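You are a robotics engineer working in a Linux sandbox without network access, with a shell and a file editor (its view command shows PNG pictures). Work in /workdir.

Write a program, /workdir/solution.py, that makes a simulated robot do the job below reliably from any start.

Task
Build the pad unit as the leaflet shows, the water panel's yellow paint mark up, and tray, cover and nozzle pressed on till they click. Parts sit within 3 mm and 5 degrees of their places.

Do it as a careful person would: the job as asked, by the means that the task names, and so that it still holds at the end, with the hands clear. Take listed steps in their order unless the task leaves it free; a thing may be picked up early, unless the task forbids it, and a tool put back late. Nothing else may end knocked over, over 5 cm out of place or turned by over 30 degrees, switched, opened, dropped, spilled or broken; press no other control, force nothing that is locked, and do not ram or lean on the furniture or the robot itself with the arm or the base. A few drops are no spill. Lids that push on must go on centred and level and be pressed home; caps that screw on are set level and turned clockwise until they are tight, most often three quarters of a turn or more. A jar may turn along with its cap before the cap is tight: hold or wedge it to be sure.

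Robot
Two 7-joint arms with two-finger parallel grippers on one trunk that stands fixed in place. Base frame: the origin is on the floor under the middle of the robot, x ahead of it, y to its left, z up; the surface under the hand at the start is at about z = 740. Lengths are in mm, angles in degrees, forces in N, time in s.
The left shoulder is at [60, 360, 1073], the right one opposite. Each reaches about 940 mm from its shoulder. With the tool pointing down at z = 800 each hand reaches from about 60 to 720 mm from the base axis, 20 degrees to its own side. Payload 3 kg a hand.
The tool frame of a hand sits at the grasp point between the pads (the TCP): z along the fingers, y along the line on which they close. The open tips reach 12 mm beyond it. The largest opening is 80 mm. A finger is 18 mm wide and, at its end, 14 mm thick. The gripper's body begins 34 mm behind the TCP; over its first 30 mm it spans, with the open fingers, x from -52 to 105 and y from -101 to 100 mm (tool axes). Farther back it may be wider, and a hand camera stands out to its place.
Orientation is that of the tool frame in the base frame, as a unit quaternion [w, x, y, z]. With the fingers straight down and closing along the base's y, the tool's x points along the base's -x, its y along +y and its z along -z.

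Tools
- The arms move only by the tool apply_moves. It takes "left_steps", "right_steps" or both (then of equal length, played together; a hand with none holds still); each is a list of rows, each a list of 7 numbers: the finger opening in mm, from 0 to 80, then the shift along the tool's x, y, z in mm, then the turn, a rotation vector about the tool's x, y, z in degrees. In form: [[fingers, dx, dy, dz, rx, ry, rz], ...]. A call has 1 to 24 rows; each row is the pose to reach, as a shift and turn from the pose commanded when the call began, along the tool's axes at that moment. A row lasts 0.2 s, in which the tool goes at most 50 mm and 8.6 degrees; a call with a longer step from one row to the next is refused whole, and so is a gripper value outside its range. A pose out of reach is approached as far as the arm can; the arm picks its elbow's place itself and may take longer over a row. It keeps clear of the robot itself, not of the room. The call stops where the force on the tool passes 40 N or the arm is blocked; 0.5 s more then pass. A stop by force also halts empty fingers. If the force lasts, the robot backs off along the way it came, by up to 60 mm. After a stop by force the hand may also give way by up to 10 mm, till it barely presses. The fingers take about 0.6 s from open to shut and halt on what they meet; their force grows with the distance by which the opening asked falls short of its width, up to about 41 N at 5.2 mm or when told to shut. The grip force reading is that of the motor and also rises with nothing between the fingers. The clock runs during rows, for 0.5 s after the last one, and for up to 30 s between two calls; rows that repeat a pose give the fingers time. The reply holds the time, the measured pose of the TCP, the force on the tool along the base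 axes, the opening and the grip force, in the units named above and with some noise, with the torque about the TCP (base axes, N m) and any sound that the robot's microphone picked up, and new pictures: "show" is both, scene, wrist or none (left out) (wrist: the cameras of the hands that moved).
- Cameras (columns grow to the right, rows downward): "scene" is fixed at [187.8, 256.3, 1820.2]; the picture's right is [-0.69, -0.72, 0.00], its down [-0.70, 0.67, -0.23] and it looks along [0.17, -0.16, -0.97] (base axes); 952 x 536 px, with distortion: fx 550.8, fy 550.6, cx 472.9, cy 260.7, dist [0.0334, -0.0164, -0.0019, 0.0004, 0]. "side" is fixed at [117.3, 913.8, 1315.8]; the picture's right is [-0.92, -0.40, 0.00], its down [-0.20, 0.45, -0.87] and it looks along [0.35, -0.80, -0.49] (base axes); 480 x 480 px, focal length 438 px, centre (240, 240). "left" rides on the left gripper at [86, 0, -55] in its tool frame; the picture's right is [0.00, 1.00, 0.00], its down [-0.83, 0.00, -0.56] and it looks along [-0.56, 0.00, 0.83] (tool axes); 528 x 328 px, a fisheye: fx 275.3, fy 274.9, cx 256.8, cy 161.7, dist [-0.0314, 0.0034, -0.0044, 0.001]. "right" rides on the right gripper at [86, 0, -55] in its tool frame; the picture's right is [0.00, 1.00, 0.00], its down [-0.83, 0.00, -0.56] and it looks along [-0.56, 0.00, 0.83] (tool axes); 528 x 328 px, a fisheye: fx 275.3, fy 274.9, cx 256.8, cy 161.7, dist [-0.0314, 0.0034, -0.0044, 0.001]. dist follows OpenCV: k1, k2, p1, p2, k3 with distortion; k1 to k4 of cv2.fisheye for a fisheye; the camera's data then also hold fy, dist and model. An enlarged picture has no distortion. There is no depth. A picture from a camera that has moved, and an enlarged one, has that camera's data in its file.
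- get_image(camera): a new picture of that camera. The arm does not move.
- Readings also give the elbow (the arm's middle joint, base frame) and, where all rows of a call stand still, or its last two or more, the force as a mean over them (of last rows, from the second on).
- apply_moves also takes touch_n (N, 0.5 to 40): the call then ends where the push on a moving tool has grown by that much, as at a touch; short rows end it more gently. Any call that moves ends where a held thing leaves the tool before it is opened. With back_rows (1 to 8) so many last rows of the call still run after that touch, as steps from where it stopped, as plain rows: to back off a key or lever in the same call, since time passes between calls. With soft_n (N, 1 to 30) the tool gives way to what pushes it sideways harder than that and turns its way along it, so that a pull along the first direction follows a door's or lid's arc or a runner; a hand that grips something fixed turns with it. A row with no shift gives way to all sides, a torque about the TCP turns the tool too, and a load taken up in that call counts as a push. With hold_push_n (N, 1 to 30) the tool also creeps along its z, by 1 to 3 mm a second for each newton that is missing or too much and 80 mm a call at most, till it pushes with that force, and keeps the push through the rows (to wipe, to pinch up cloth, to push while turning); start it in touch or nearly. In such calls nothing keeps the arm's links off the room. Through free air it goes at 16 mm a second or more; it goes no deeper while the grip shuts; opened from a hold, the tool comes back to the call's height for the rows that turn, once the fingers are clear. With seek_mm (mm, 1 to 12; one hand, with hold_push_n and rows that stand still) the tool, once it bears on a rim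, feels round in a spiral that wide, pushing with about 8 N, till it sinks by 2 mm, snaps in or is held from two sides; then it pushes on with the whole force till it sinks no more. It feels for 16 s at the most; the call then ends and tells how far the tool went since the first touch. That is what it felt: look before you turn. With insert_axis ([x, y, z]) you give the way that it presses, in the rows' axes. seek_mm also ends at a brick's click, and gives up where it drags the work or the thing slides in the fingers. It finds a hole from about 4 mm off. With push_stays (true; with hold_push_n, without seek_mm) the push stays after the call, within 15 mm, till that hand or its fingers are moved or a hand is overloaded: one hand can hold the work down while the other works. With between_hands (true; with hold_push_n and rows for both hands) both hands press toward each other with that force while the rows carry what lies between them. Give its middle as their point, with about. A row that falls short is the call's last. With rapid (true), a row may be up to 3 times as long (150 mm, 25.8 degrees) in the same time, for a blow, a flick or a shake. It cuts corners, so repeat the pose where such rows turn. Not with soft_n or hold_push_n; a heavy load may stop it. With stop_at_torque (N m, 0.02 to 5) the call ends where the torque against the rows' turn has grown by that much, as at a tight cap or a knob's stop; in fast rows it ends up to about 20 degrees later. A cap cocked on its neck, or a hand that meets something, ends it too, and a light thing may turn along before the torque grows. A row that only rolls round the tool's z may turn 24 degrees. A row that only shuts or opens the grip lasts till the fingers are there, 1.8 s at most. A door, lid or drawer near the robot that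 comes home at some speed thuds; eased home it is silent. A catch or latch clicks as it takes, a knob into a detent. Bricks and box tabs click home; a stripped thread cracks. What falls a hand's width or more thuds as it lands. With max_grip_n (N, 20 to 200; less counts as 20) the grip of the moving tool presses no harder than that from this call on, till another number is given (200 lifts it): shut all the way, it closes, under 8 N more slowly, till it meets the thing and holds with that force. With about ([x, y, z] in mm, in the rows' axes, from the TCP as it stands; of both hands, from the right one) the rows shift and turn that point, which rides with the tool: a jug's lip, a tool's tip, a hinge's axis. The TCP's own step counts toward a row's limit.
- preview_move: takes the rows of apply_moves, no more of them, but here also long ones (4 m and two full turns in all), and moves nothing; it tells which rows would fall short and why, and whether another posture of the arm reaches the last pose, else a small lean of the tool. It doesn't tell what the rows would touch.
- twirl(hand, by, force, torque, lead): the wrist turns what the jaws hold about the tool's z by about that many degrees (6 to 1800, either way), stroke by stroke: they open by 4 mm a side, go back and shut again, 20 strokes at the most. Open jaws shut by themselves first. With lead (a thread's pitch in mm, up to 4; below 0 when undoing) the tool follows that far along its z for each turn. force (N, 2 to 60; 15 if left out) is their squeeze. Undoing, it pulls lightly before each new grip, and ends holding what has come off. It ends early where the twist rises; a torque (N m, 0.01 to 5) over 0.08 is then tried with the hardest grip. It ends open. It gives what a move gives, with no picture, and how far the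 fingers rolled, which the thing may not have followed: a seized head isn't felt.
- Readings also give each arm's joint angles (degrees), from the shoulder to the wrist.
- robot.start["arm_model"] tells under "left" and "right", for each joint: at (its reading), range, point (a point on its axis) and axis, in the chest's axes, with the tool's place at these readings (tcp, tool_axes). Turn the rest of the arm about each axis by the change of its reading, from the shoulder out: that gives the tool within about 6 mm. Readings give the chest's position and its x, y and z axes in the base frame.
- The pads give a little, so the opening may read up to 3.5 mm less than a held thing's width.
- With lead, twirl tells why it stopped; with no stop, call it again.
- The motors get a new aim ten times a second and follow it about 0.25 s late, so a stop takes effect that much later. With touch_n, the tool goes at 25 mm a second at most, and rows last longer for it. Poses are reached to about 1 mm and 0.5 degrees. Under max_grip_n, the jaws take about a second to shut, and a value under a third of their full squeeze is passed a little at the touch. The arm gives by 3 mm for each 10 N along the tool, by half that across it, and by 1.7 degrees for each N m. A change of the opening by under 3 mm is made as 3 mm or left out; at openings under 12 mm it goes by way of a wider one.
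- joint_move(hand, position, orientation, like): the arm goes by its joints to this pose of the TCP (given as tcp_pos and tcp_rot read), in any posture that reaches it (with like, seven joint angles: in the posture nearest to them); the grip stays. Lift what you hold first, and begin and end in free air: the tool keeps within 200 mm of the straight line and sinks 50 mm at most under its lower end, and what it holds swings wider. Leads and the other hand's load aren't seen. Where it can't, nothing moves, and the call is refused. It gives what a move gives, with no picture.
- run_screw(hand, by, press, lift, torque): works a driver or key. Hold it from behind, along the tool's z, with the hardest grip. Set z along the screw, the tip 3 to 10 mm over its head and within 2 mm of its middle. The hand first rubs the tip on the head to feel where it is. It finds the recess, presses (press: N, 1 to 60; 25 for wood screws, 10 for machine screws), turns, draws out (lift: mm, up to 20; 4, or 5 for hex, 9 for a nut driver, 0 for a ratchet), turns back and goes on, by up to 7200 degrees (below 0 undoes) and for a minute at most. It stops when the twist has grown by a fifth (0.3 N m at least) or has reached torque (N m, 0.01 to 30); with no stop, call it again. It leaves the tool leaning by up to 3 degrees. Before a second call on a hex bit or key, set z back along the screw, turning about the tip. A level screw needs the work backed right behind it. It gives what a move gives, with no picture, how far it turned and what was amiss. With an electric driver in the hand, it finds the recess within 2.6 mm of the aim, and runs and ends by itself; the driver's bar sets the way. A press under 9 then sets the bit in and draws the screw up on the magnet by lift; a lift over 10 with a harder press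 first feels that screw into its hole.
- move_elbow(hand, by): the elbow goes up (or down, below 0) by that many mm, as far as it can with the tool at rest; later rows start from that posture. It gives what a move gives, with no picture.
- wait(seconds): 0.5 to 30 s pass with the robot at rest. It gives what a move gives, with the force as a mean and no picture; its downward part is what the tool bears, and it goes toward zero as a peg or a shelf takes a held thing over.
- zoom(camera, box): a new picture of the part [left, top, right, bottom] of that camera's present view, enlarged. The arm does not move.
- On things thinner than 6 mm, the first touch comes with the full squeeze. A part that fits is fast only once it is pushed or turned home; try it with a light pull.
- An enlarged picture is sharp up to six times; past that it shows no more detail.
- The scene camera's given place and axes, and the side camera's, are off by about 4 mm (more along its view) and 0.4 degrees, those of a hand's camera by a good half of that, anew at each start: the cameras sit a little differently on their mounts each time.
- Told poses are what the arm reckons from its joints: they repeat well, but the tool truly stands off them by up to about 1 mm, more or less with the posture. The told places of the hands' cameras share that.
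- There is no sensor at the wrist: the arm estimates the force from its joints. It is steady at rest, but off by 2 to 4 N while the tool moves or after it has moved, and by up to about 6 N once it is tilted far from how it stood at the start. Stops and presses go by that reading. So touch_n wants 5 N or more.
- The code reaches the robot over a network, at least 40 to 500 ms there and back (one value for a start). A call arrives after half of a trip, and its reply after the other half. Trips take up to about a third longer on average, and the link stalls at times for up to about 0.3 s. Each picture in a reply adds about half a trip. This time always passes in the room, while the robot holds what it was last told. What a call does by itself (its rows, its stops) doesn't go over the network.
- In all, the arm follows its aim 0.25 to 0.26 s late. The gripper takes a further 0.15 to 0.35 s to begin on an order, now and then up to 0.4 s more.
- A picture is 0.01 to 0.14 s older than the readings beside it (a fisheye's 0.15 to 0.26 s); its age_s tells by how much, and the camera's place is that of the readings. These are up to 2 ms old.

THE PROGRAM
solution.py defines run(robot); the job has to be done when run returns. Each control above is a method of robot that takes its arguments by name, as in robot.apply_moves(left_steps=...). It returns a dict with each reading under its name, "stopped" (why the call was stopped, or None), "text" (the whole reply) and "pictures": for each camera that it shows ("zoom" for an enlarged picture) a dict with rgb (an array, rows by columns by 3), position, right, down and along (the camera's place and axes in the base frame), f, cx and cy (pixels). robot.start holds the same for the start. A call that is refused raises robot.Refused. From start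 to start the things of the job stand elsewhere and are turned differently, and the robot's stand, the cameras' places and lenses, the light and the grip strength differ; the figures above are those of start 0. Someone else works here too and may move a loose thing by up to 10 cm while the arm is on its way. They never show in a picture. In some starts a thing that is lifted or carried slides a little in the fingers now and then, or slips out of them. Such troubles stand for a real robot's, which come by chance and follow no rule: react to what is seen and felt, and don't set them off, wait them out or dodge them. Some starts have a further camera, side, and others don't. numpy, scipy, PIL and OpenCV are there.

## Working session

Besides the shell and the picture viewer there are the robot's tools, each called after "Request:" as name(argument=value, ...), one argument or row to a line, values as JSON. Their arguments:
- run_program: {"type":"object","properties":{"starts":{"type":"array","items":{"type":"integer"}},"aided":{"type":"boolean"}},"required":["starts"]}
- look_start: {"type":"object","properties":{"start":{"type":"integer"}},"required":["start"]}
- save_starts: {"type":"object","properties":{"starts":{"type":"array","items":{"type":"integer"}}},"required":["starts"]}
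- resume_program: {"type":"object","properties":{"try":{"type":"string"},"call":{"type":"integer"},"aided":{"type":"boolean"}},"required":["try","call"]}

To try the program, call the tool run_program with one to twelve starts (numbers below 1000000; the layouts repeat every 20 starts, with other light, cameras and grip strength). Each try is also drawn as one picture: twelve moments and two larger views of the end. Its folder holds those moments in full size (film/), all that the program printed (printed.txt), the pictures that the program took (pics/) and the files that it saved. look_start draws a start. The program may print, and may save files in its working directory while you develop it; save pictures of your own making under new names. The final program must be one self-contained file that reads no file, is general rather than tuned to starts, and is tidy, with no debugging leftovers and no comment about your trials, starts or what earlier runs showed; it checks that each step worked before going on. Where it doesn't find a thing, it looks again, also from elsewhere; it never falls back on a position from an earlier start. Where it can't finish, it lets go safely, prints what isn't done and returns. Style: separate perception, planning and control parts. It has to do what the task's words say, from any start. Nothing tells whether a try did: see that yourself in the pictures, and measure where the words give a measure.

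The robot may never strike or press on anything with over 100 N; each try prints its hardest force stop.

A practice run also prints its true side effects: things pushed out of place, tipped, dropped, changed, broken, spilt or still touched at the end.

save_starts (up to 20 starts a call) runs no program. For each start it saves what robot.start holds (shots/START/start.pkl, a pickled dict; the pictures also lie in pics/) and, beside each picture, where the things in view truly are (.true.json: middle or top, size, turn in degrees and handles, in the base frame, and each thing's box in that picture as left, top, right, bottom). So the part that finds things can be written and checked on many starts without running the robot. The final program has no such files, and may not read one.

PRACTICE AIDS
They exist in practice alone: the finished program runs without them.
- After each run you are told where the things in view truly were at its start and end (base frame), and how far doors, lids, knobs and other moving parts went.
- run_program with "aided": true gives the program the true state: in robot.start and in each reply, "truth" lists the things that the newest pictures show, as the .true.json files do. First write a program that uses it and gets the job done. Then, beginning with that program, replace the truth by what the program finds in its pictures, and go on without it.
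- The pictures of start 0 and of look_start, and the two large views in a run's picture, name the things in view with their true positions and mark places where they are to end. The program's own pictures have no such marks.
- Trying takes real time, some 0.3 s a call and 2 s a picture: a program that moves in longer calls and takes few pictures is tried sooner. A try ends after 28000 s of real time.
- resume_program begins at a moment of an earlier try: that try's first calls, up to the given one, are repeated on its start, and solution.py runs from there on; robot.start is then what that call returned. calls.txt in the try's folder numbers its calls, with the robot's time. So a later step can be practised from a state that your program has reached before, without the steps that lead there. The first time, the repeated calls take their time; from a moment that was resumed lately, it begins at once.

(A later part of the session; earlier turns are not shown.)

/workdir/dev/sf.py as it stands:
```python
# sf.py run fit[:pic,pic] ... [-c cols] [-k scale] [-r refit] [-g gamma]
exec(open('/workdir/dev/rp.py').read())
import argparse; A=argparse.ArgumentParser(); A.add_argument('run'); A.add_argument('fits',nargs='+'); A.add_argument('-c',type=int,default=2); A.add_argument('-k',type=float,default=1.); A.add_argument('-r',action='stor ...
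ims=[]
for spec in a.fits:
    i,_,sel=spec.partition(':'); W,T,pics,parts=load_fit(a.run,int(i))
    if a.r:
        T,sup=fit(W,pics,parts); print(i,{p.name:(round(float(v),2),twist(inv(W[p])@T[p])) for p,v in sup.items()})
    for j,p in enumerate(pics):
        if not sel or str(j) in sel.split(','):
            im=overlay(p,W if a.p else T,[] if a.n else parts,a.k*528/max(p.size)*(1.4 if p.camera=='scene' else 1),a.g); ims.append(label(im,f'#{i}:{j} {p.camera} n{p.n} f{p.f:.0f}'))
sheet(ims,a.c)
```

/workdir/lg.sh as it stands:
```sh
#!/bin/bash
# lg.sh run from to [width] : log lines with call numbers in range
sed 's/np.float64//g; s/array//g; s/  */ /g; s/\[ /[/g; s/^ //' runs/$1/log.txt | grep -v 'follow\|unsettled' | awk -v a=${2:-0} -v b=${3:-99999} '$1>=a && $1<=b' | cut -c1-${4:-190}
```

```bash
cd /workdir; ./lg.sh 022_start20 0 700 230 | grep -v "\] s \|ends\|identify\|distinction" | sed -n '/plan panel/,/plan tray/p'; grep -h "aim reset\|cpu" runs/022*/log.txt
```

```text
185 210 plan panel ('left', '8.3', ([0., -106., 60., -69., -69., -69.]), 69, ([62., 21., 0., 92., -0., 68., 63.]), ([489., 86., 1051.]))
190 218 moved by 2.4
195 226 moved by 0.4
197 231 grip left panel 41.0 36.0 [-0.3 1.1 0.2]
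207 244 views right 86 [([-80, -138, 343], 19.7, 20.8), ([-28, -157, 343], 19.7, 20.9), ([28, -157, 343], 19.5, 21.2)]
216 252 > panel off [1.8 -2.9 307.4 -0.4 -0.5 0.3] doubt [0.87 0.5 0.85] ('slid', ([0.7, 0.3, 0.4, -0. , 0.1, -0.3]))
223 258 > panel off [1.3 0. 277.7 0.1 -0.3 0. ] doubt [0.76 0.45 0.85] ('slid', ([0.7, 0.3, 0.7, 0. , 0.1, -0.4]))
233 276 > panel off [-0.1 -0. 256.9 -0. 0.2 0. ] doubt [0.68 0.44 0.85] ('slid', ([0.6, 0.3, 0.7, -0.1, 0. , -0.3]))
242 288 > panel off [0.8 0.6 112.5 0.1 0.1 -0.6] doubt [0.67 0.84 1.04] ('slid', ([0.5, 0.2, 0.8, -0.1, 0.2, -0.3]))
242 288 second panel ('right', '3.4', ([0., 0., 113., 127., 127., 0.]), 65, ([46., 12., 0., 78., -0., 91., -44.]), None)
247 294 > panel off [0.6 0.7 112.1 0.1 0.1 -0.5] doubt [1.21 1.45 1.09] ('slid', ([0.3, 0.2, 0.7, -0.1, 0.2, -0.3]))
251 304 grip right panel 41.0 36.2 [0.7 -0.3 1.6]
254 310 views left 69 [([-198, -72, 112], 28.1, 30.1), ([-200, 0, 222], 28.3, 31.0), ([-247, -90, 140], 29.5, 31.4)]
265 322 > panel off [-3.3 0.6 111. -0.1 0.4 -0.6] doubt [1.37 0.99 0.85] ('slid', ([-1. , -0.2, 0.6, 0.6, -0.1, 0.2]))
272 332 > panel off [1.6 -3.4 14.4 0.3 -0.2 -0.4] doubt [1.86 6.19 4.78] ('slid', ([-4.3, 0.2, 0.9, 0.5, 0.3, 0.8]))
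277 336 > panel off [-0.7 -2.1 15.6 -0.2 -0.1 0.4] doubt [1.47 1.88 1.92] ('slid', ([-6.4, 0.3, 0.5, 0.5, -0.2, 0.4]))
283 340 > panel off [-0.7 -1.4 15.3 -0.3 0.1 0.1] doubt [1.34 2. 1.65] ('slid', ([-6.8, 0.5, 0.6, 0.6, -0.1, 0.3]))
284 346 down True [-0.2 -1.1 -0.3] False [0.2 2.4 1.5]
288 347 > panel off [0.8 -11.6 -1.3 0.7 -0.8 -1.9] doubt [2.07 1.16 1.84] ('slid', ([-16.7, -0.2, 1.3, -0.3, 0.6, 1.9]))
297 353 > FINAL True False panel off [2. -13.9 -1.2 0. -0.2 0.1] doubt [2.88 1.28 1.4 ]
308 370 plan tray ('right', '4.9', ([0., -20., 1., 127., -127., 0.]), 80, ([33., 21., 29., 124., -17., 39., -179.]), ([488., 83., 1091.]))
460   575 cpu 66.739025366
303   370 aim reset right joint_move [-2.1 -2.5 -3.   0.7 -0.8  0. ]
471   586 cpu 57.893506844
531   640 cpu 80.085790283
```

```bash
cd /workdir && ./lg.sh 022_start26 0 700 230 | grep -v "\] s \|ends\|identify\|distinction" | sed -n '/plan frame/,/plan tray/p'
```

```text
73 73 plan frame ('right', '5.8', ([-23., -128., 112., 127., 0., 127.]), 40.3, ([60., 35., 0., 96., 0., 49., -121.]), ([489., 36., 798.]))
79 83 moved by 0.7
84 92 moved by 5.9
85 94 plan frame ('right', '5.7', ([-23., -128., 112., 127., 0., 127.]), 40.3, ([60., 35., 0., 97., 0., 48., -120.]), ([489., 36., 798.]))
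89 98 moved by 6.3
94 106 moved by 5.2
95 108 plan frame ('right', '5.7', ([-23., -128., 112., 127., 0., 127.]), 40.3, ([60., 35., 0., 96., 0., 48., -120.]), ([489., 36., 798.]))
99 112 moved by 4.3
104 120 moved by 3.8
106 124 grip right frame 12.2 31.0 [1.8 -1. 0.1]
117 138 views left 23 [([81, 140, 347], 9.1, 10.5), ([-81, 140, 347], 9.4, 12.0), ([124, 104, 347], 10.4, 12.1)]
125 144 > frame off [-0.2 -1. 90. -0.6 -0.5 1.1] doubt [0.24 0.2 0.54] ('slid', ([-2.7, 0.2, 0. , 0.4, -0.8, -0.3]))
133 149 > frame off [-1.3 2.8 63. 0.5 -0.1 0.3] doubt [0.23 0.18 0.49] ('slid', ([-4.5, -0.8, -0.1, 0.5, -0.5, 0.3]))
140 153 > frame off [-1.1 0.4 65.4 -0.4 0. 0.3] doubt [0.21 0.17 0.45] ('slid', ([-1.9, -1.3, -0.1, 0.6, -0.6, -0.2]))
147 157 > frame off [-0.1 0.4 62.1 0.5 -0.1 0. ] doubt [0.21 0.18 0.44] ('slid', ([-4.8, -0.7, 0.1, 0.7, -0.5, 0.3]))
147 157 TROUBLE the frame could not be lined up
150 162 views left 25 [([81, 140, 347], 9.6, 10.9), ([-81, 140, 347], 9.8, 12.4), ([162, 0, 347], 11.7, 12.8)]
160 167 > frame off [0.5 0.1 96.2 0.1 -0.1 -0.1] doubt [0.16 0.19 0.61] ('slid', ([-3.2, -0. , 0.5, 0.6, -0.6, -0.2]))
169 173 > frame off [0.2 0.1 64.5 0.1 -0.2 -0.1] doubt [0.14 0.16 0.51] ('slid', ([-3. , 0.1, 0.5, 0.7, -0.6, -0.3]))
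180 190 > frame off [0.1 -0.1 43.2 0.1 -0.2 0. ] doubt [0.13 0.15 0.47] ('slid', ([-3.3, 0.1, 0.5, 0.7, -0.6, -0.3]))
182 199 down False [0.9 -0.1 -4.8] False [1.3 -0.2 5.8]
190 200 > frame off [0.8 -0.1 -3.6 0.1 -0.1 -0.1] doubt [0.11 0.16 0.4 ] ('slid', ([-2.2, 0.1, -0.4, 0.6, -0.9, -0.3]))
202 208 > FINAL True False frame off [0.7 -0.1 -4. 0.1 -0.1 -0.1] doubt [0.1 0.14 0.31]
214 224 plan panel ('left', '8.4', ([0., -106., 60., -69., -69., -69.]), 69, ([64., 30., 0., 77., 0., 73., 65.]), ([489., 35., 1050.]))
219 232 moved by 2.1
224 240 moved by 0.3
226 245 grip left panel 40.9 31.0 [-0.3 -1.3 1.9]
236 257 views right 88 [([-28, -157, 343], 19.1, 20.3), ([-80, -138, 343], 19.5, 20.6), ([28, -157, 343], 19.6, 21.2)]
244 264 > panel off [3.4 -2.2 305.7 -0.3 -0.2 -0.3] doubt [0.84 0.68 0.95] ('slid', ([-0.6, 0.3, 0.4, -0. , 0. , -0.2]))
250 269 > panel off [1.1 -2. 271.4 -2.7 -0.2 0.5] doubt [0.8 0.71 1.01] ('slid', ([-1. , 0.4, 0.7, -0. , -2.7, -0.4]))
256 273 > panel off [0.6 0.4 276.6 -0.1 0.2 0.1] doubt [0.69 0.62 0.93] ('slid', ([-1.3, 0.4, 0.8, 0. , -2.8, -0.2]))
267 290 > panel off [-0.1 1.3 257.1 0.1 0.3 -0.1] doubt [0.41 0.61 0.93] ('slid', ([-1.2, 0.4, 1. , -0. , -2.8, -0.1]))
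276 303 > panel off [0. 1.8 111.4 0.1 -0.1 0.3] doubt [0.5 0.96 1.1 ] ('slid', ([-1.3, 0.4, 1.5, 0. , -2.8, -0.2]))
276 303 second panel ('right', '3.4', ([0., 0., 113., 127., 127., 0.]), 65, ([42., 5., 0., 87., 0., 88., -48.]), None)
282 310 > panel off [-1. 1. 111.7 0.1 -0. 0.3] doubt [0.96 1.27 1.12] ('slid', ([-1.4, 0.4, 1.4, 0. , -2.8, -0.2]))
286 320 grip right panel 40.9 31.0 [-1.9 -1.5 -0.8]
289 325 views left 72 [([-160, 0, 343], 26.8, 28.2), ([-200, 0, 222], 26.8, 28.9), ([-198, -72, 112], 28.6, 30.3)]
294 334 refusal joint_move was refused: it found no way there; nothing moved
299 338 > panel off [1.9 -3.4 110.4 -0.3 -2.5 -0.8] doubt [1.37 1.43 1.36] ('slid', ([-1.1, -0.9, 0.5, -2.5, -0.4, 1. ]))
305 348 > panel off [4.9 1.9 12. -0.4 -1.8 0.5] doubt [1.69 2. 2.34] ('slid', ([-0.9, -0.3, 2.8, -3.5, -0.8, 0.2]))
310 352 > panel off [4.8 2.1 14.2 0.8 -1.5 -0.2] doubt [1.52 1.79 1.88] ('slid', ([-1.4, -0.1, 2.5, -3.6, -0. , 0.3]))
311 357 down True [4.8 1. -3.6] False [-0.3 -0.1 -0.4]
315 358 TROUBLE the panel cannot be seen in the right hand
316 362 views left 83 [([-210, 0, 112], 34.4, 37.4), ([-247, -90, 140], 37.0, 38.7), ([-226, -190, 42], 37.2, 39.2)]
322 365 > panel off [1.2 5.3 27.1 0.1 0.7 -0.5] doubt [1.47 1.72 1.42] ('slid', ([-0.7, -0.5, 0.8, -2. , 0.2, 0.5]))
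328 370 > panel off [-0.2 -0.3 14.2 0.3 0.3 -0.2] doubt [1.58 1.57 1.48] ('slid', ([-2.4, -0.6, 0.8, -1.7, 0.2, 0.6]))
329 374 down True [0.3 -0.1 -1.8] False [1.3 1.1 1.1]
334 375 > panel off [3.5 3.8 -1.2 2.4 -1.4 -1. ] doubt [1.54 1.41 1.46] ('slid', ([-3.8, -0.6, 0.4, -2.8, 2.5, 1.5]))
343 382 > FINAL True False panel off [3.3 2.2 -0. 1.1 -2.1 -0.1] doubt [1.31 1.47 1.6 ]
344 386 TROUBLE joint_move was refused: it found no way there; nothing moved
352 395 plan tray ('right', '4.1', ([0., -20., 1., 127., -127., 0.]), 80, ([54., 5., 0., 144., -0., 31., -35.]), ([492., 37., 1091.]))
```

```bash
cd /workdir && export OMP_NUM_THREADS=1; ./lg.sh 022_start20 260 300 250 | grep "#"; python dev/sf.py 022_start20 $(./lg.sh 022_start20 288 288 | grep -o "#[0-9]*" | tr -d '#') $(./lg.sh 022_start20 297 297 | grep -o "#[0-9]*" | tr -d '#') -c 4 -k 0.7
```

```text
usage: sf.py [-h] [-c C] [-k K] [-r] [-p] [-n] [-g G] run fits [fits ...]
sf.py: error: the following arguments are required: fits
```

View /workdir/v/m.png

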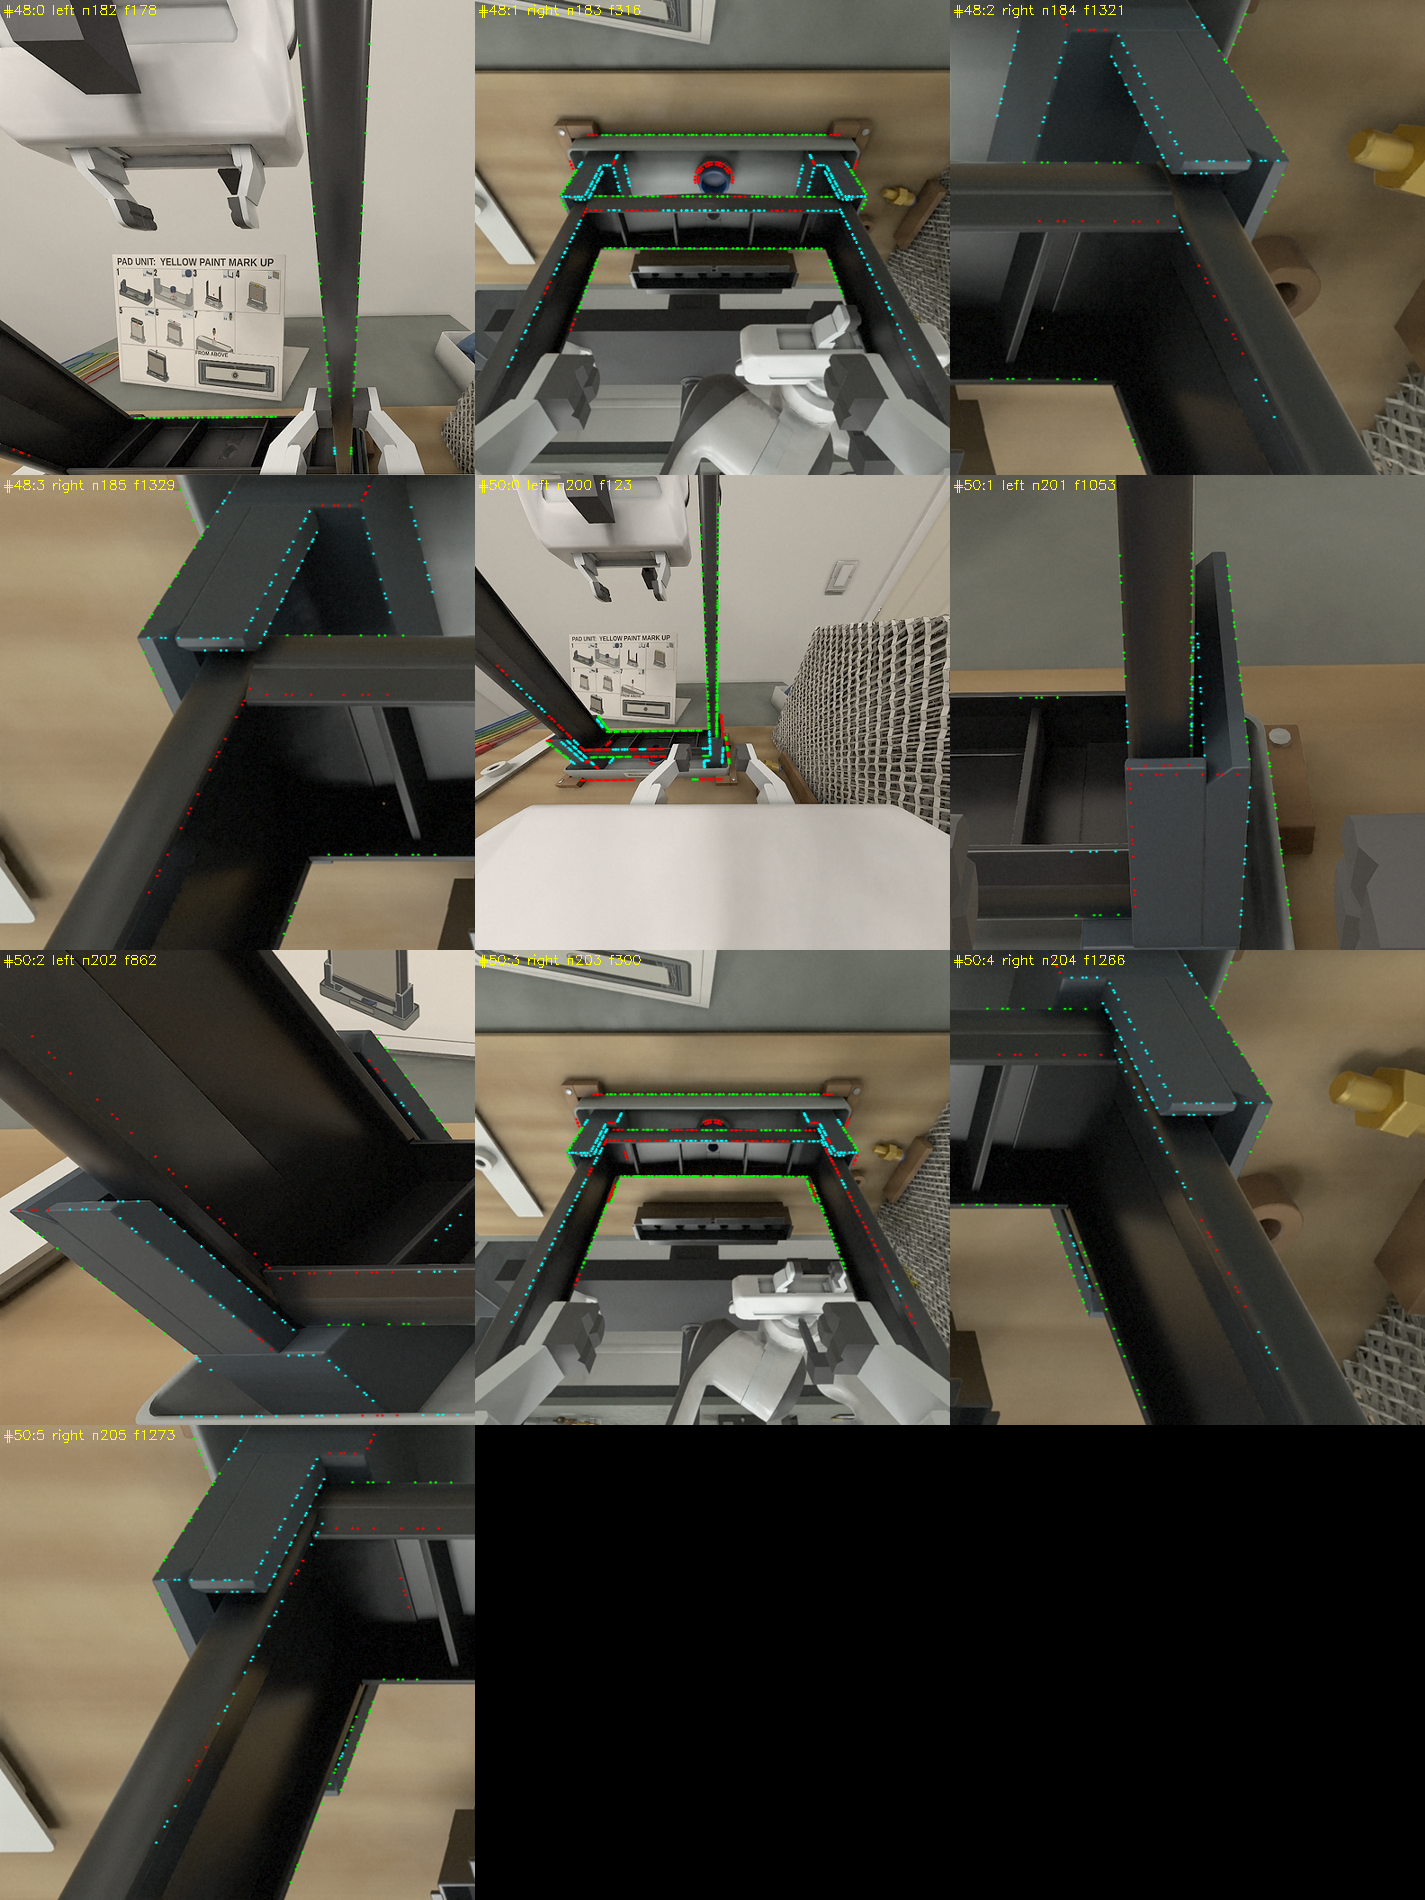

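```bash
cd /workdir && export OMP_NUM_THREADS=1; sed -i "s/grep -v 'follow\\\\|unsettled'/grep -v 'follow left\\\\|follow right'/" lg.sh; cat lg.sh; ./lg.sh 022_start20 240 300 250 | grep "#"; python dev/sf.py 022_start20 $(./lg.sh 022_start20 288 288 | grep -o "#[0-9]*" | tr -d '#') $(./lg.sh 022_start20 297 297 | grep -o "#[0-9]*" | tr -d '#') -c 4 -k 0.66
```

```text
#!/bin/bash
# lg.sh run from to [width] : log lines with call numbers in range
sed 's/np.float64//g; s/array//g; s/  */ /g; s/\[ /[/g; s/^ //' runs/$1/log.txt | grep -v 'follow left\|follow right' | awk -v a=${2:-0} -v b=${3:-99999} '$1>=a && $1<=b' | cut -c1-${4:-190}
242 288 #59 follow[0.79, 0.8, 0.8] lrrsss panel 0.79/29 d0.7/0.1 T-B[0.6 1.1 -1. ] y90.0 t1; frame 0.66/37 d1.5/0.5 T-B[-1.1 2.6 -1. ] y-90.0 t0; base 0.81/27 d0.3/0.1 T-B[-0.7 1.3 -0.5] y-90.0 t0
247 294 #60 follow[0.82, 0.85, 0.86] lrs panel 0.82/16 d0.2/0.1 T-B[0.4 0.9 -0.5] y90.0 t1; base 0.74/5 d0.1/0.0 T-B[-0.8 1.4 -0.5] y-90.0 t0
265 322 #61 follow[0.85, 0.85, 0.88] llrs panel 0.85/16 d1.4/0.4 T-B[-0.7 0.1 0.5] y90.0 t0; frame 0.58/16 d2.7/0.2 T-B[1.6 1.6 -0.9] y-90.0 t0; base 0.54/28 d1.7/0.0 T-B[0.8 1.8 -0.5] y-90.0 t0
272 332 #62 follow[0.74, 0.74, 0.82] llrs panel 0.82/9 d2.7/0.7 T-B[0.1 -2.2 1.1] y91.0 t0; frame 0.51/15 d1.2/0.0 T-B[0.6 2.2 -1. ] y-90.0 t0; base 0.58/24 d0.2/0.0 T-B[0.6 1.8 -0.5] y-90.0 t0
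277 336 #63 follow[0.85, 0.75, 0.81] lls panel 0.85/10 d3.0/0.6 T-B[-0.1 -5.3 0.9] y91.0 t0; base 0.66/24 d1.1/0.0 T-B[1.8 1.7 -0.5] y-90.0 t0
283 340 #64 follow[0.85, 0.82, 0.85] llrs panel 0.85/11 d0.3/0.1 T-B[-0.3 -5.5 1.2] y91.0 t1; base 0.69/24 d0.8/0.1 T-B[2.5 0.9 -0.5] y-90.0 t0
288 347 #65 follow[0.72, 0.67, 0.76] lls panel 0.76/10 d8.5/2.0 T-B[1.4 -13.5 1.7] y91.0 t0; frame 0.47/17 d2.4/0.2 T-B[2.5 2.1 -0. ] y-90.0 t0; base 0.68/23 d0.9/0.1 T-B[2.8 1.7 -0.5] y-90.0 t0
297 353 #66 follow[0.63, 0.75, 0.72] lllrrs panel 0.75/15 d3.9/2.1 T-B[1. -16.4 0.4] y90.0 t0; frame 0.54/37 d1.3/0.0 T-B[1.9 0.5 -1.3] y-90.0 t0; base 0.69/25 d1.2/0.0 T-B[2.1 0.9 -0.7] y-90.0 t0
```

View /workdir/v/m.png

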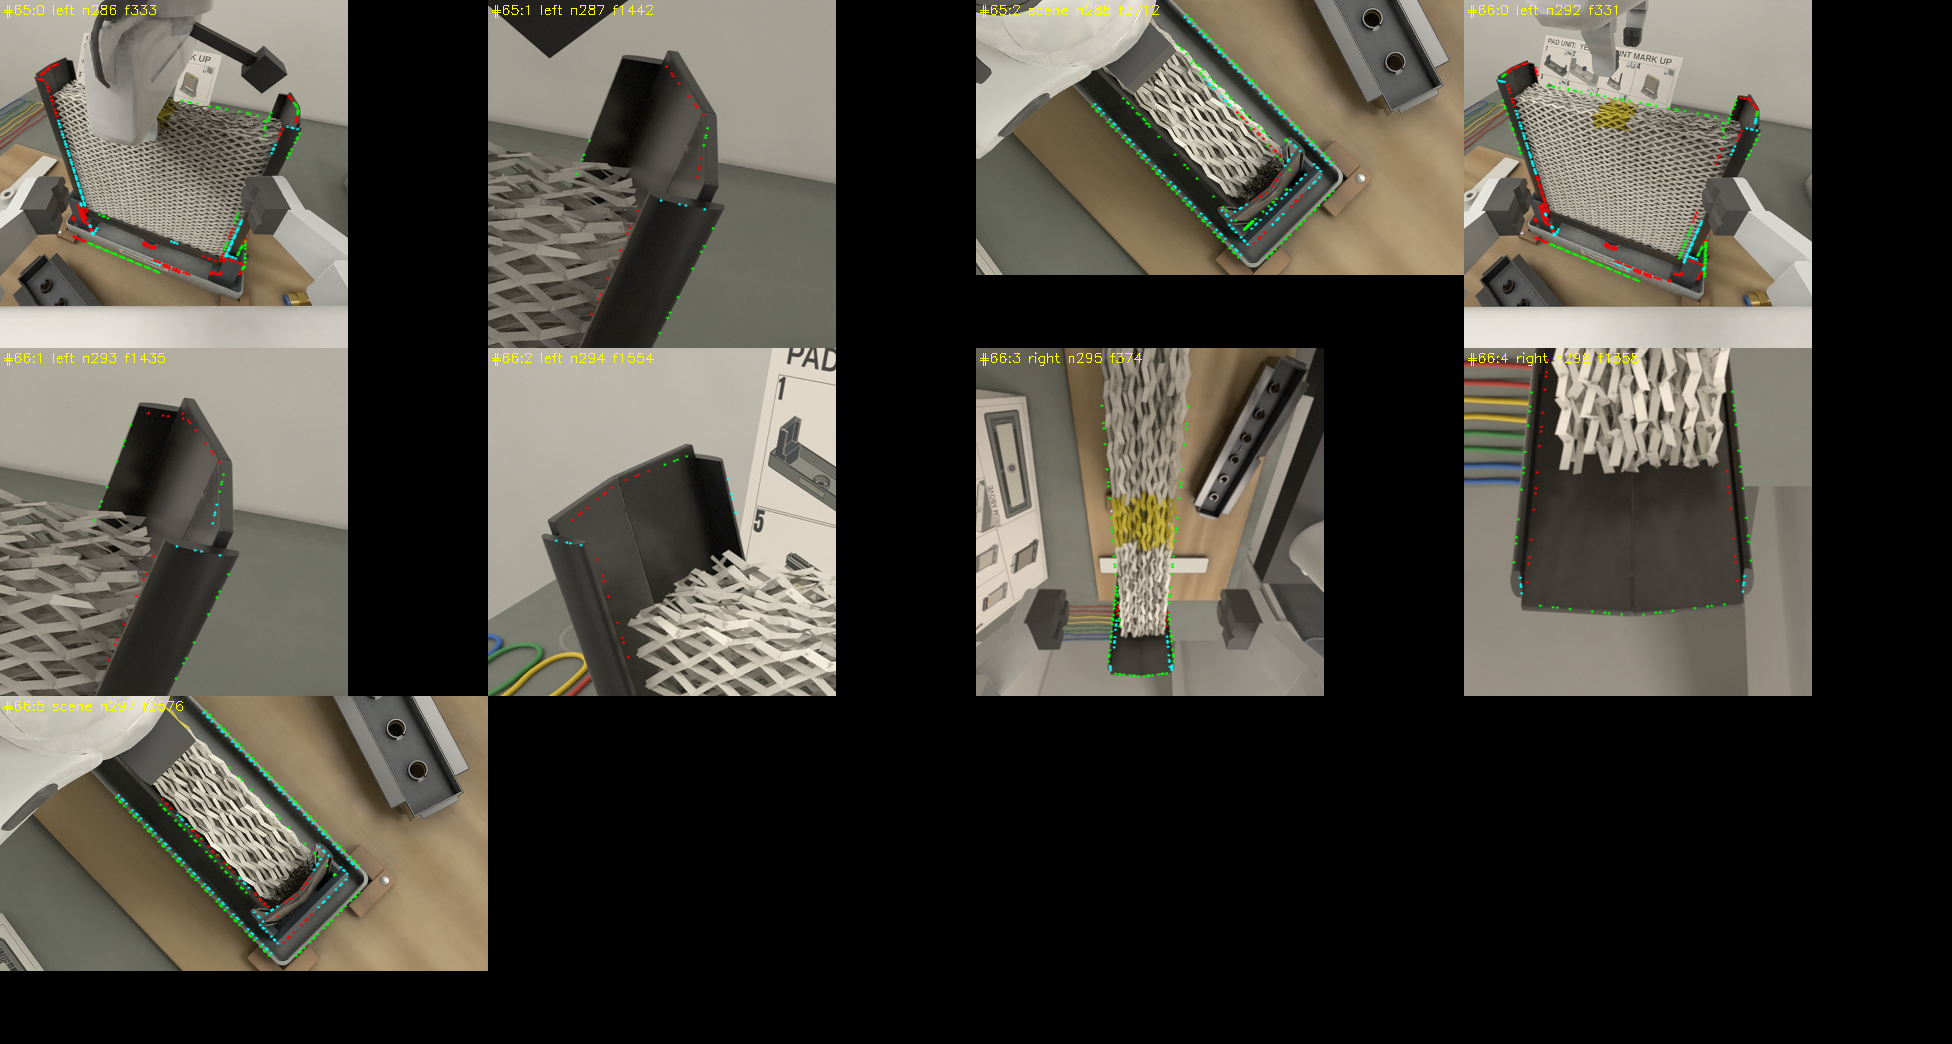

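```bash
cd /workdir && python - <<'EOF'
import json,glob
seen=set()
for f in glob.glob('shots/7/pics/*.true.json'):
    for t in json.load(open(f))['things']:
        if t['name'] not in seen and any(k in t['name'] for k in ('frame','panel','tray','cover','nozzle','strainer','base')):
            seen.add(t['name']); print({k:v for k,v in t.items() if k!='box'})
EOF
cat dev/tomo.py; ./lg.sh 022_start26 73 205 200 | grep "#"
```

```text
{'name': 'drain strainer', 'centre': [464.0, -275.0, 764.0], 'size': [38.0, 38.0, 24.0], 'yaw': -105.0, 'tilt': 0, 'foot_top_z': [752.0, 776.0]}
{'name': 'short pad frame', 'centre': [529.0, 257.0, 780.0], 'size': [272.0, 57.0, 309.0], 'yaw': -90.0, 'tilt': 90, 'foot_top_z': [752.0, 809.0]}
{'name': 'small water panel', 'centre': [530.0, -380.0, 878.0], 'size': [253.0, 41.0, 246.0], 'yaw': -31.0, 'tilt': 90, 'foot_top_z': [752.0, 1005.0]}
{'name': 'black water tray', 'centre': [430.0, -65.0, 777.0], 'size': [264.0, 71.0, 50.0], 'yaw': -90.0, 'tilt': 0, 'foot_top_z': [752.0, 802.0]}
{'name': 'splash cover', 'centre': [555.0, 257.0, 765.0], 'size': [254.0, 46.0, 27.0], 'yaw': 0.0, 'tilt': 0, 'foot_top_z': [752.0, 779.0]}
{'name': 'feed nozzle', 'centre': [560.0, -312.0, 762.0], 'size': [23.0, 20.0, 46.0], 'yaw': -16.0, 'tilt': 90, 'foot_top_z': [752.0, 772.0]}
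{'name': 'drain base', 'centre': [590.0, -65.0, 804.0], 'size': [320.0, 100.0, 105.0], 'yaw': -90.0, 'tilt': 0, 'foot_top_z': [752.0, 857.0]}
exec(open('/workdir/dev/pl.py').read())
S=[s for s in run_shots('019_start7') if s['cam']!='scene']
cams,P=pickle.load(open('/tmp/bundle_cam.pkl','rb'))
W=World()
for k,T in P.items(): W.place(PARTS[k],T,spread(0,0))
PICS=[]
for s in S:
    p=Picture(s['pic'],'c',s['screens']); g=cv2.GaussianBlur(p.logs,(0,0),1.0).mean(2)
    gy,gx=np.gradient(g); PICS.append((s,p,cams[s['name']],np.dstack([gx,gy]).astype(np.float32))); p.logs=None
def tomo(part,fn,U,V,ts,minscale=1.6,selfocc=True):
    "fn(u,v,t)->point in part frame; lines run along t"
    uu,vv=np.meshgrid(U,V); acc=np.zeros(uu.shape); n=np.zeros(uu.shape); T=W[part]
    others=sum((o.outline.body.at(W[o]) for o in W.parts if o is not part),box(1,1,1))
    body=part.outline.body.at(T); seen={}
    for s,p,C,G in PICS:
        a=np.zeros(uu.shape); m=np.zeros(uu.shape)
        for t in ts:
            c=apply(T,np.array(fn(np.mean(U),np.mean(V),t),float))
            loc=apply(inv(C),c); sc=p.f/loc[2]
            if loc[2]<0 or sc<minscale or not p.shows(p.project(C,c),-30): continue
            A=apply(T,np.stack(np.broadcast_arrays(*fn(uu,vv,t)),-1)); B=apply(T,np.stack(np.broadcast_arrays(*fn(uu,vv,t+.1)),-1))
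            pa,pb=p.project(C,A),p.project(C,B); nr=unit(pb-pa)[...,::-1]*[-1,1]
            ok=p.shows(pa,2)
            sub=A[::4,::4].reshape(-1,3); hid=(others+s['screens']).hide(C[:3,3],sub)
            if selfocc: hid|=body.hide(C[:3,3],sub+unit(C[:3,3]-sub)*4)
            hid=np.kron(hid.reshape(A[::4,::4].shape[:2]),np.ones((4,4),bool))[:uu.shape[0],:uu.shape[1]]
            ok&=~hid
            g=np.abs((look_up(G,pa)*nr).sum(-1))*min(sc,4)/2
            a+=ok*g/(g+.04); m+=ok
        if m.max()>0:
            key=tuple(np.round(C[:3,3]/5)); x=seen.setdefault(key,[0,0]); x[0]=x[0]+a; x[1]=x[1]+m
    for a,m in seen.values():
        w=np.minimum(m/3,1); acc+=w*a/np.maximum(m,1); n+=w
    return acc/(n+3)
def show(items,cols,k=8):
    ims=[]
    for (title,part,fn,u,v,ts,*kw) in items:
        U=np.arange(*u,.25); V=np.arange(*v,.25); im=tomo(part,fn,U,V,ts,**(kw[0] if kw else {}))
        lo=np.percentile(im,30); g=cv2.applyColorMap((255*((im-lo)/(im.max()-lo+1e-9)).clip(0,1)).astype(np.uint8)[::-1],cv2.COLORMAP_INFERNO)
        g=cv2.resize(g,None,fx=k/4,fy=k/4,interpolation=cv2.INTER_LINEAR); g=cv2.copyMakeBorder(g,18,18,34,4,0)
        for x in range(int(np.ceil(U[0]/5)*5),int(U[-1])+1,5):
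            px=int(34+(x-U[0]+.125)*k); cv2.line(g,(px,g.shape[0]-22),(px,g.shape[0]-16),(255,255,255)); 
            if x%10==0: cv2.putText(g,str(x),(px-12,g.shape[0]-4),0,.38,(255,255,255))
        for y in range(int(np.ceil(V[0]/5)*5),int(V[-1])+1,5):
            py=int(18+(V[-1]-y+.125)*k); cv2.line(g,(30,py),(38,py),(255,255,255)); cv2.putText(g,str(y),(1,py+4),0,.38,(255,255,255))
        ims.append(label(g,title))
        pk=(im==ndimage.maximum_filter(im,9))&(im>np.percentile(im,96)); 
        print(title,[(float(U[j]),float(V[i]),round(float(im[i,j]),2)) for i,j in sorted(zip(*np.nonzero(pk)),key=lambda ij:-im[ij])[:14]])
    sheet(ims,cols)
ay=lambda u,v,t:(u,t,v); ax_=lambda u,v,t:(t,u,v); az=lambda u,v,t:(u,v,t)
def rz(x=0,y=0): return lambda u,v,t:(x+u*np.cos(t/10),y+u*np.sin(t/10),v)
ROUND=np.arange(0,62.8,2.6)
73 73 #31 follow[0.86, 0.86, 0.87] s nozzle 0.86/15 d0.2/0.0 T-B[0.8 -1.2 0.1] y38.0 t90
79 83 #32 follow[0.64, 0.64, 0.64] r frame 0.64/18 d0.7/0.1 T-B[1. 1. -1.9] y-90.0 t90
84 92 #33 follow[0.46, 0.63, 0.62] r frame 0.63/7 d5.4/0.2 T-B[6.4 1.3 -1.9] y-90.0 t90
89 98 #34 follow[0.62, 0.65, 0.68] r frame 0.68/17 d6.0/0.1 T-B[0.4 1.1 -1.9] y-90.0 t90
94 106 #35 follow[0.0, 0.66, 0.66] r frame 0.66/7 d4.9/0.1 T-B[5.3 1.3 -2. ] y-90.0 t90
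99 112 #36 follow[0.67, 0.68, 0.65] r frame 0.67/17 d3.8/0.2 T-B[1.6 1.5 -2. ] y-90.0 t90
104 120 #37 follow[0.0, 0.58, 0.62] r frame 0.58/7 d3.5/0.1 T-B[5. 1.2 -2. ] y-90.0 t90
110 129 #38 follow[0.77, 0.78, 0.79] r frame 0.77/7 d0.9/1.3 T-B[6.1 1.5 0.2] y-90.0 t90
117 138 #39 follow[0.85, 0.86, 0.89] r frame 0.85/7 d3.4/1.2 T-B[0.5 1.3 1.7] y-89.0 t1; base 0.00/ d0.0/0.0 T-B[1.1 -0.8 -0.3] y-90.0 t0
125 144 #40 follow[0.67, 0.67, 0.66] lllrs frame 0.67/60 d3.2/1.4 T-B[1.6 1.2 4.2] y-89.0 t1; base 0.74/34 d0.6/0.1 T-B[1.6 -1. -0.3] y-90.0 t0
133 149 #41 follow[0.48, 0.52, 0.65] lllrss frame 0.65/67 d2.9/0.7 T-B[1.8 -1.1 5.1] y-90.0 t0; base 0.67/44 d0.3/0.0 T-B[1.5 -0.7 -0.4] y-90.0 t0
140 153 #42 follow[0.53, 0.63, 0.63] lllrs frame 0.63/62 d1.6/0.5 T-B[2.3 -1.6 2.8] y-90.0 t1; base 0.69/36 d0.2/0.0 T-B[1.5 -0.6 -0.3] y-90.0 t0
147 157 #43 follow[0.62, 0.66, 0.66] lllrs frame 0.66/58 d1.9/0.5 T-B[1.5 -0.4 5. ] y-90.0 t0; base 0.71/36 d0.1/0.0 T-B[1.4 -0.6 -0.3] y-90.0 t0
150 162 #44 follow[0.81, 0.83, 0.9] r frame 0.90/8 d4.3/0.5 T-B[1.4 -0.2 9. ] y-90.0 t0; base 0.00/ d0.0/0.0 T-B[1.4 -0.6 -0.3] y-90.0 t0
160 167 #45 follow[0.63, 0.67, 0.64] lllrsss frame 0.63/76 d4.7/0.6 T-B[1.5 -0.4 4.9] y-90.0 t0; base 0.72/62 d1.0/0.1 T-B[1.2 0.3 -0.3] y-90.0 t0
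169 173 #46 follow[0.66, 0.64, 0.69] lllrsss frame 0.66/79 d0.3/0.1 T-B[1. -0.4 3.6] y-90.0 t0; base 0.66/65 d0.2/0.0 T-B[1.1 0.4 -0.3] y-90.0 t0
180 190 #47 follow[0.71, 0.71, 0.71] lllrsss frame 0.71/82 d0.7/0.0 T-B[1.1 -0.3 4.9] y-90.0 t0; base 0.80/72 d0.1/0.1 T-B[1. 0.4 -0.3] y-90.0 t0
190 200 #48 follow[0.71, 0.71, 0.71] lllrsss frame 0.71/85 d1.2/0.3 T-B[1.3 -0.2 3.8] y-90.0 t0; base 0.67/89 d0.4/0.1 T-B[1.2 0.3 -0.3] y-90.0 t0
202 208 #49 follow[0.66, 0.68, 0.69] lllrrrsss frame 0.66/101 d0.4/0.1 T-B[0.3 -0.4 3.1] y-90.0 t0; base 0.61/105 d0.3/0.0 T-B[1. 0.1 -0.4] y-90.0 t0
```

```bash
cd /workdir && export OMP_NUM_THREADS=1; python dev/sf.py 022_start26 32 33 -c 2 -k 1.8 -g 0.55
```

```text
(no output)
```

View /workdir/v/m.png

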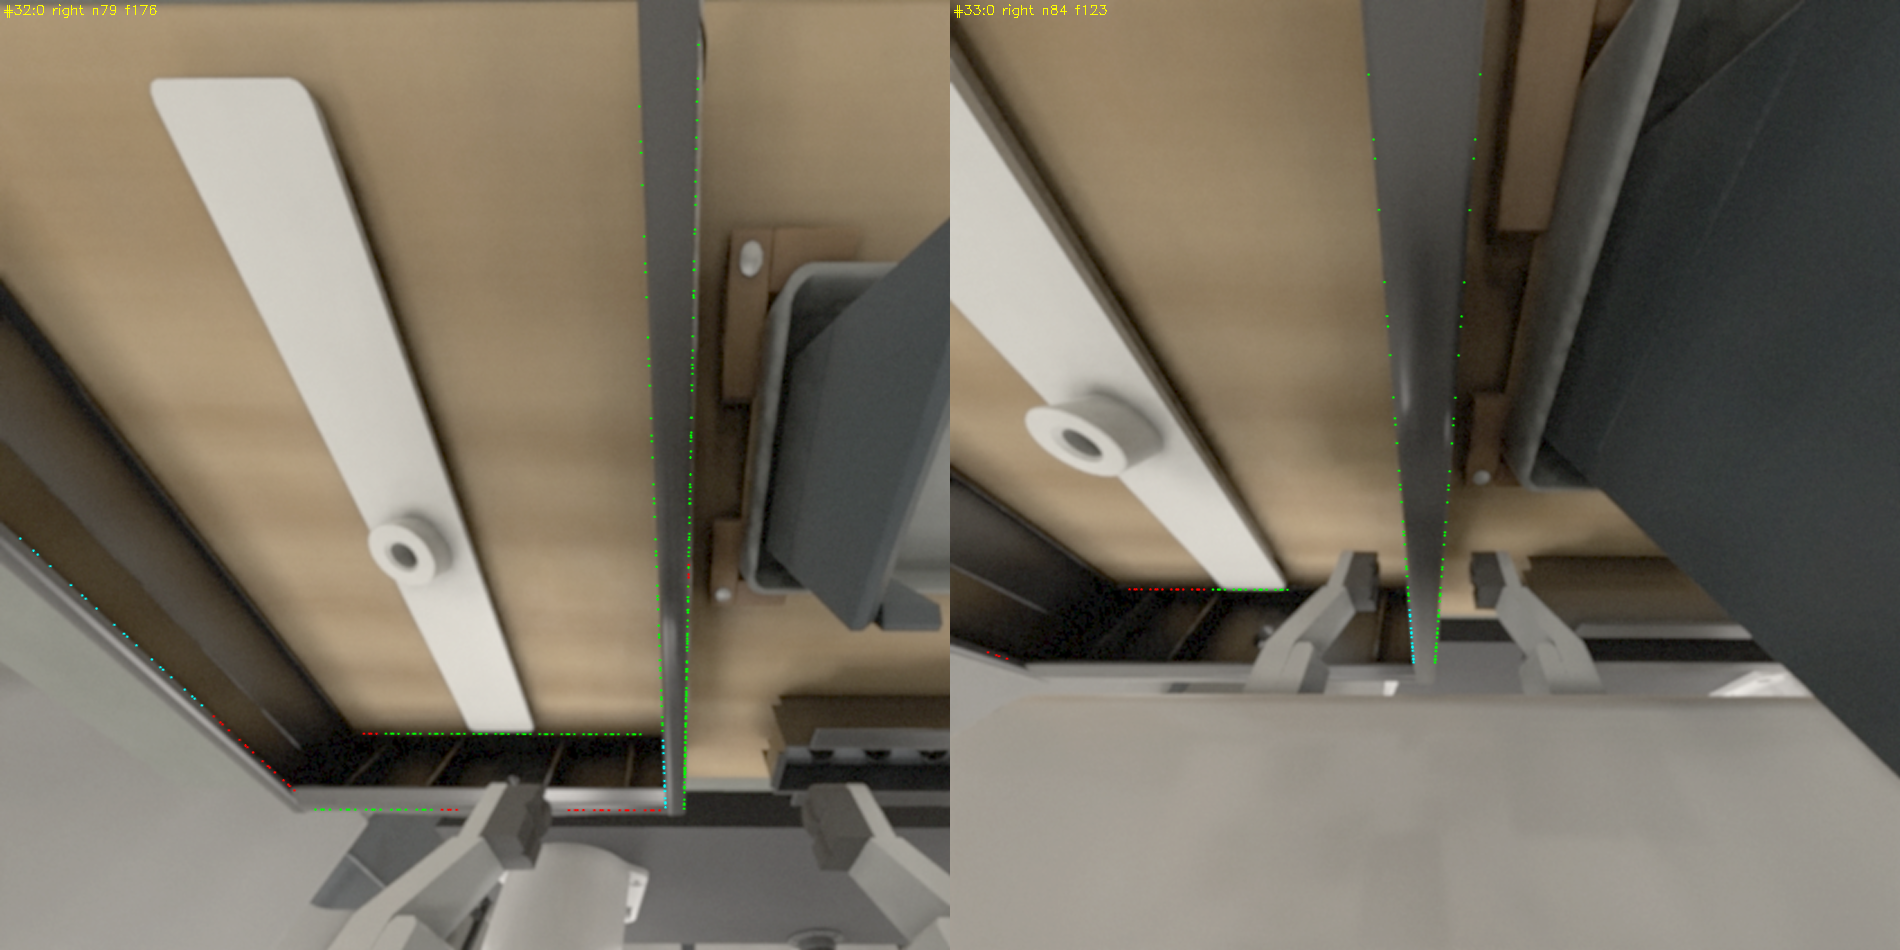

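```bash
cd /workdir && export OMP_NUM_THREADS=1; python dev/sf.py 022_start26 46:0,1,2,5 -c 2 -k 1.35 -g 0.5
```

```text
(no output)
```

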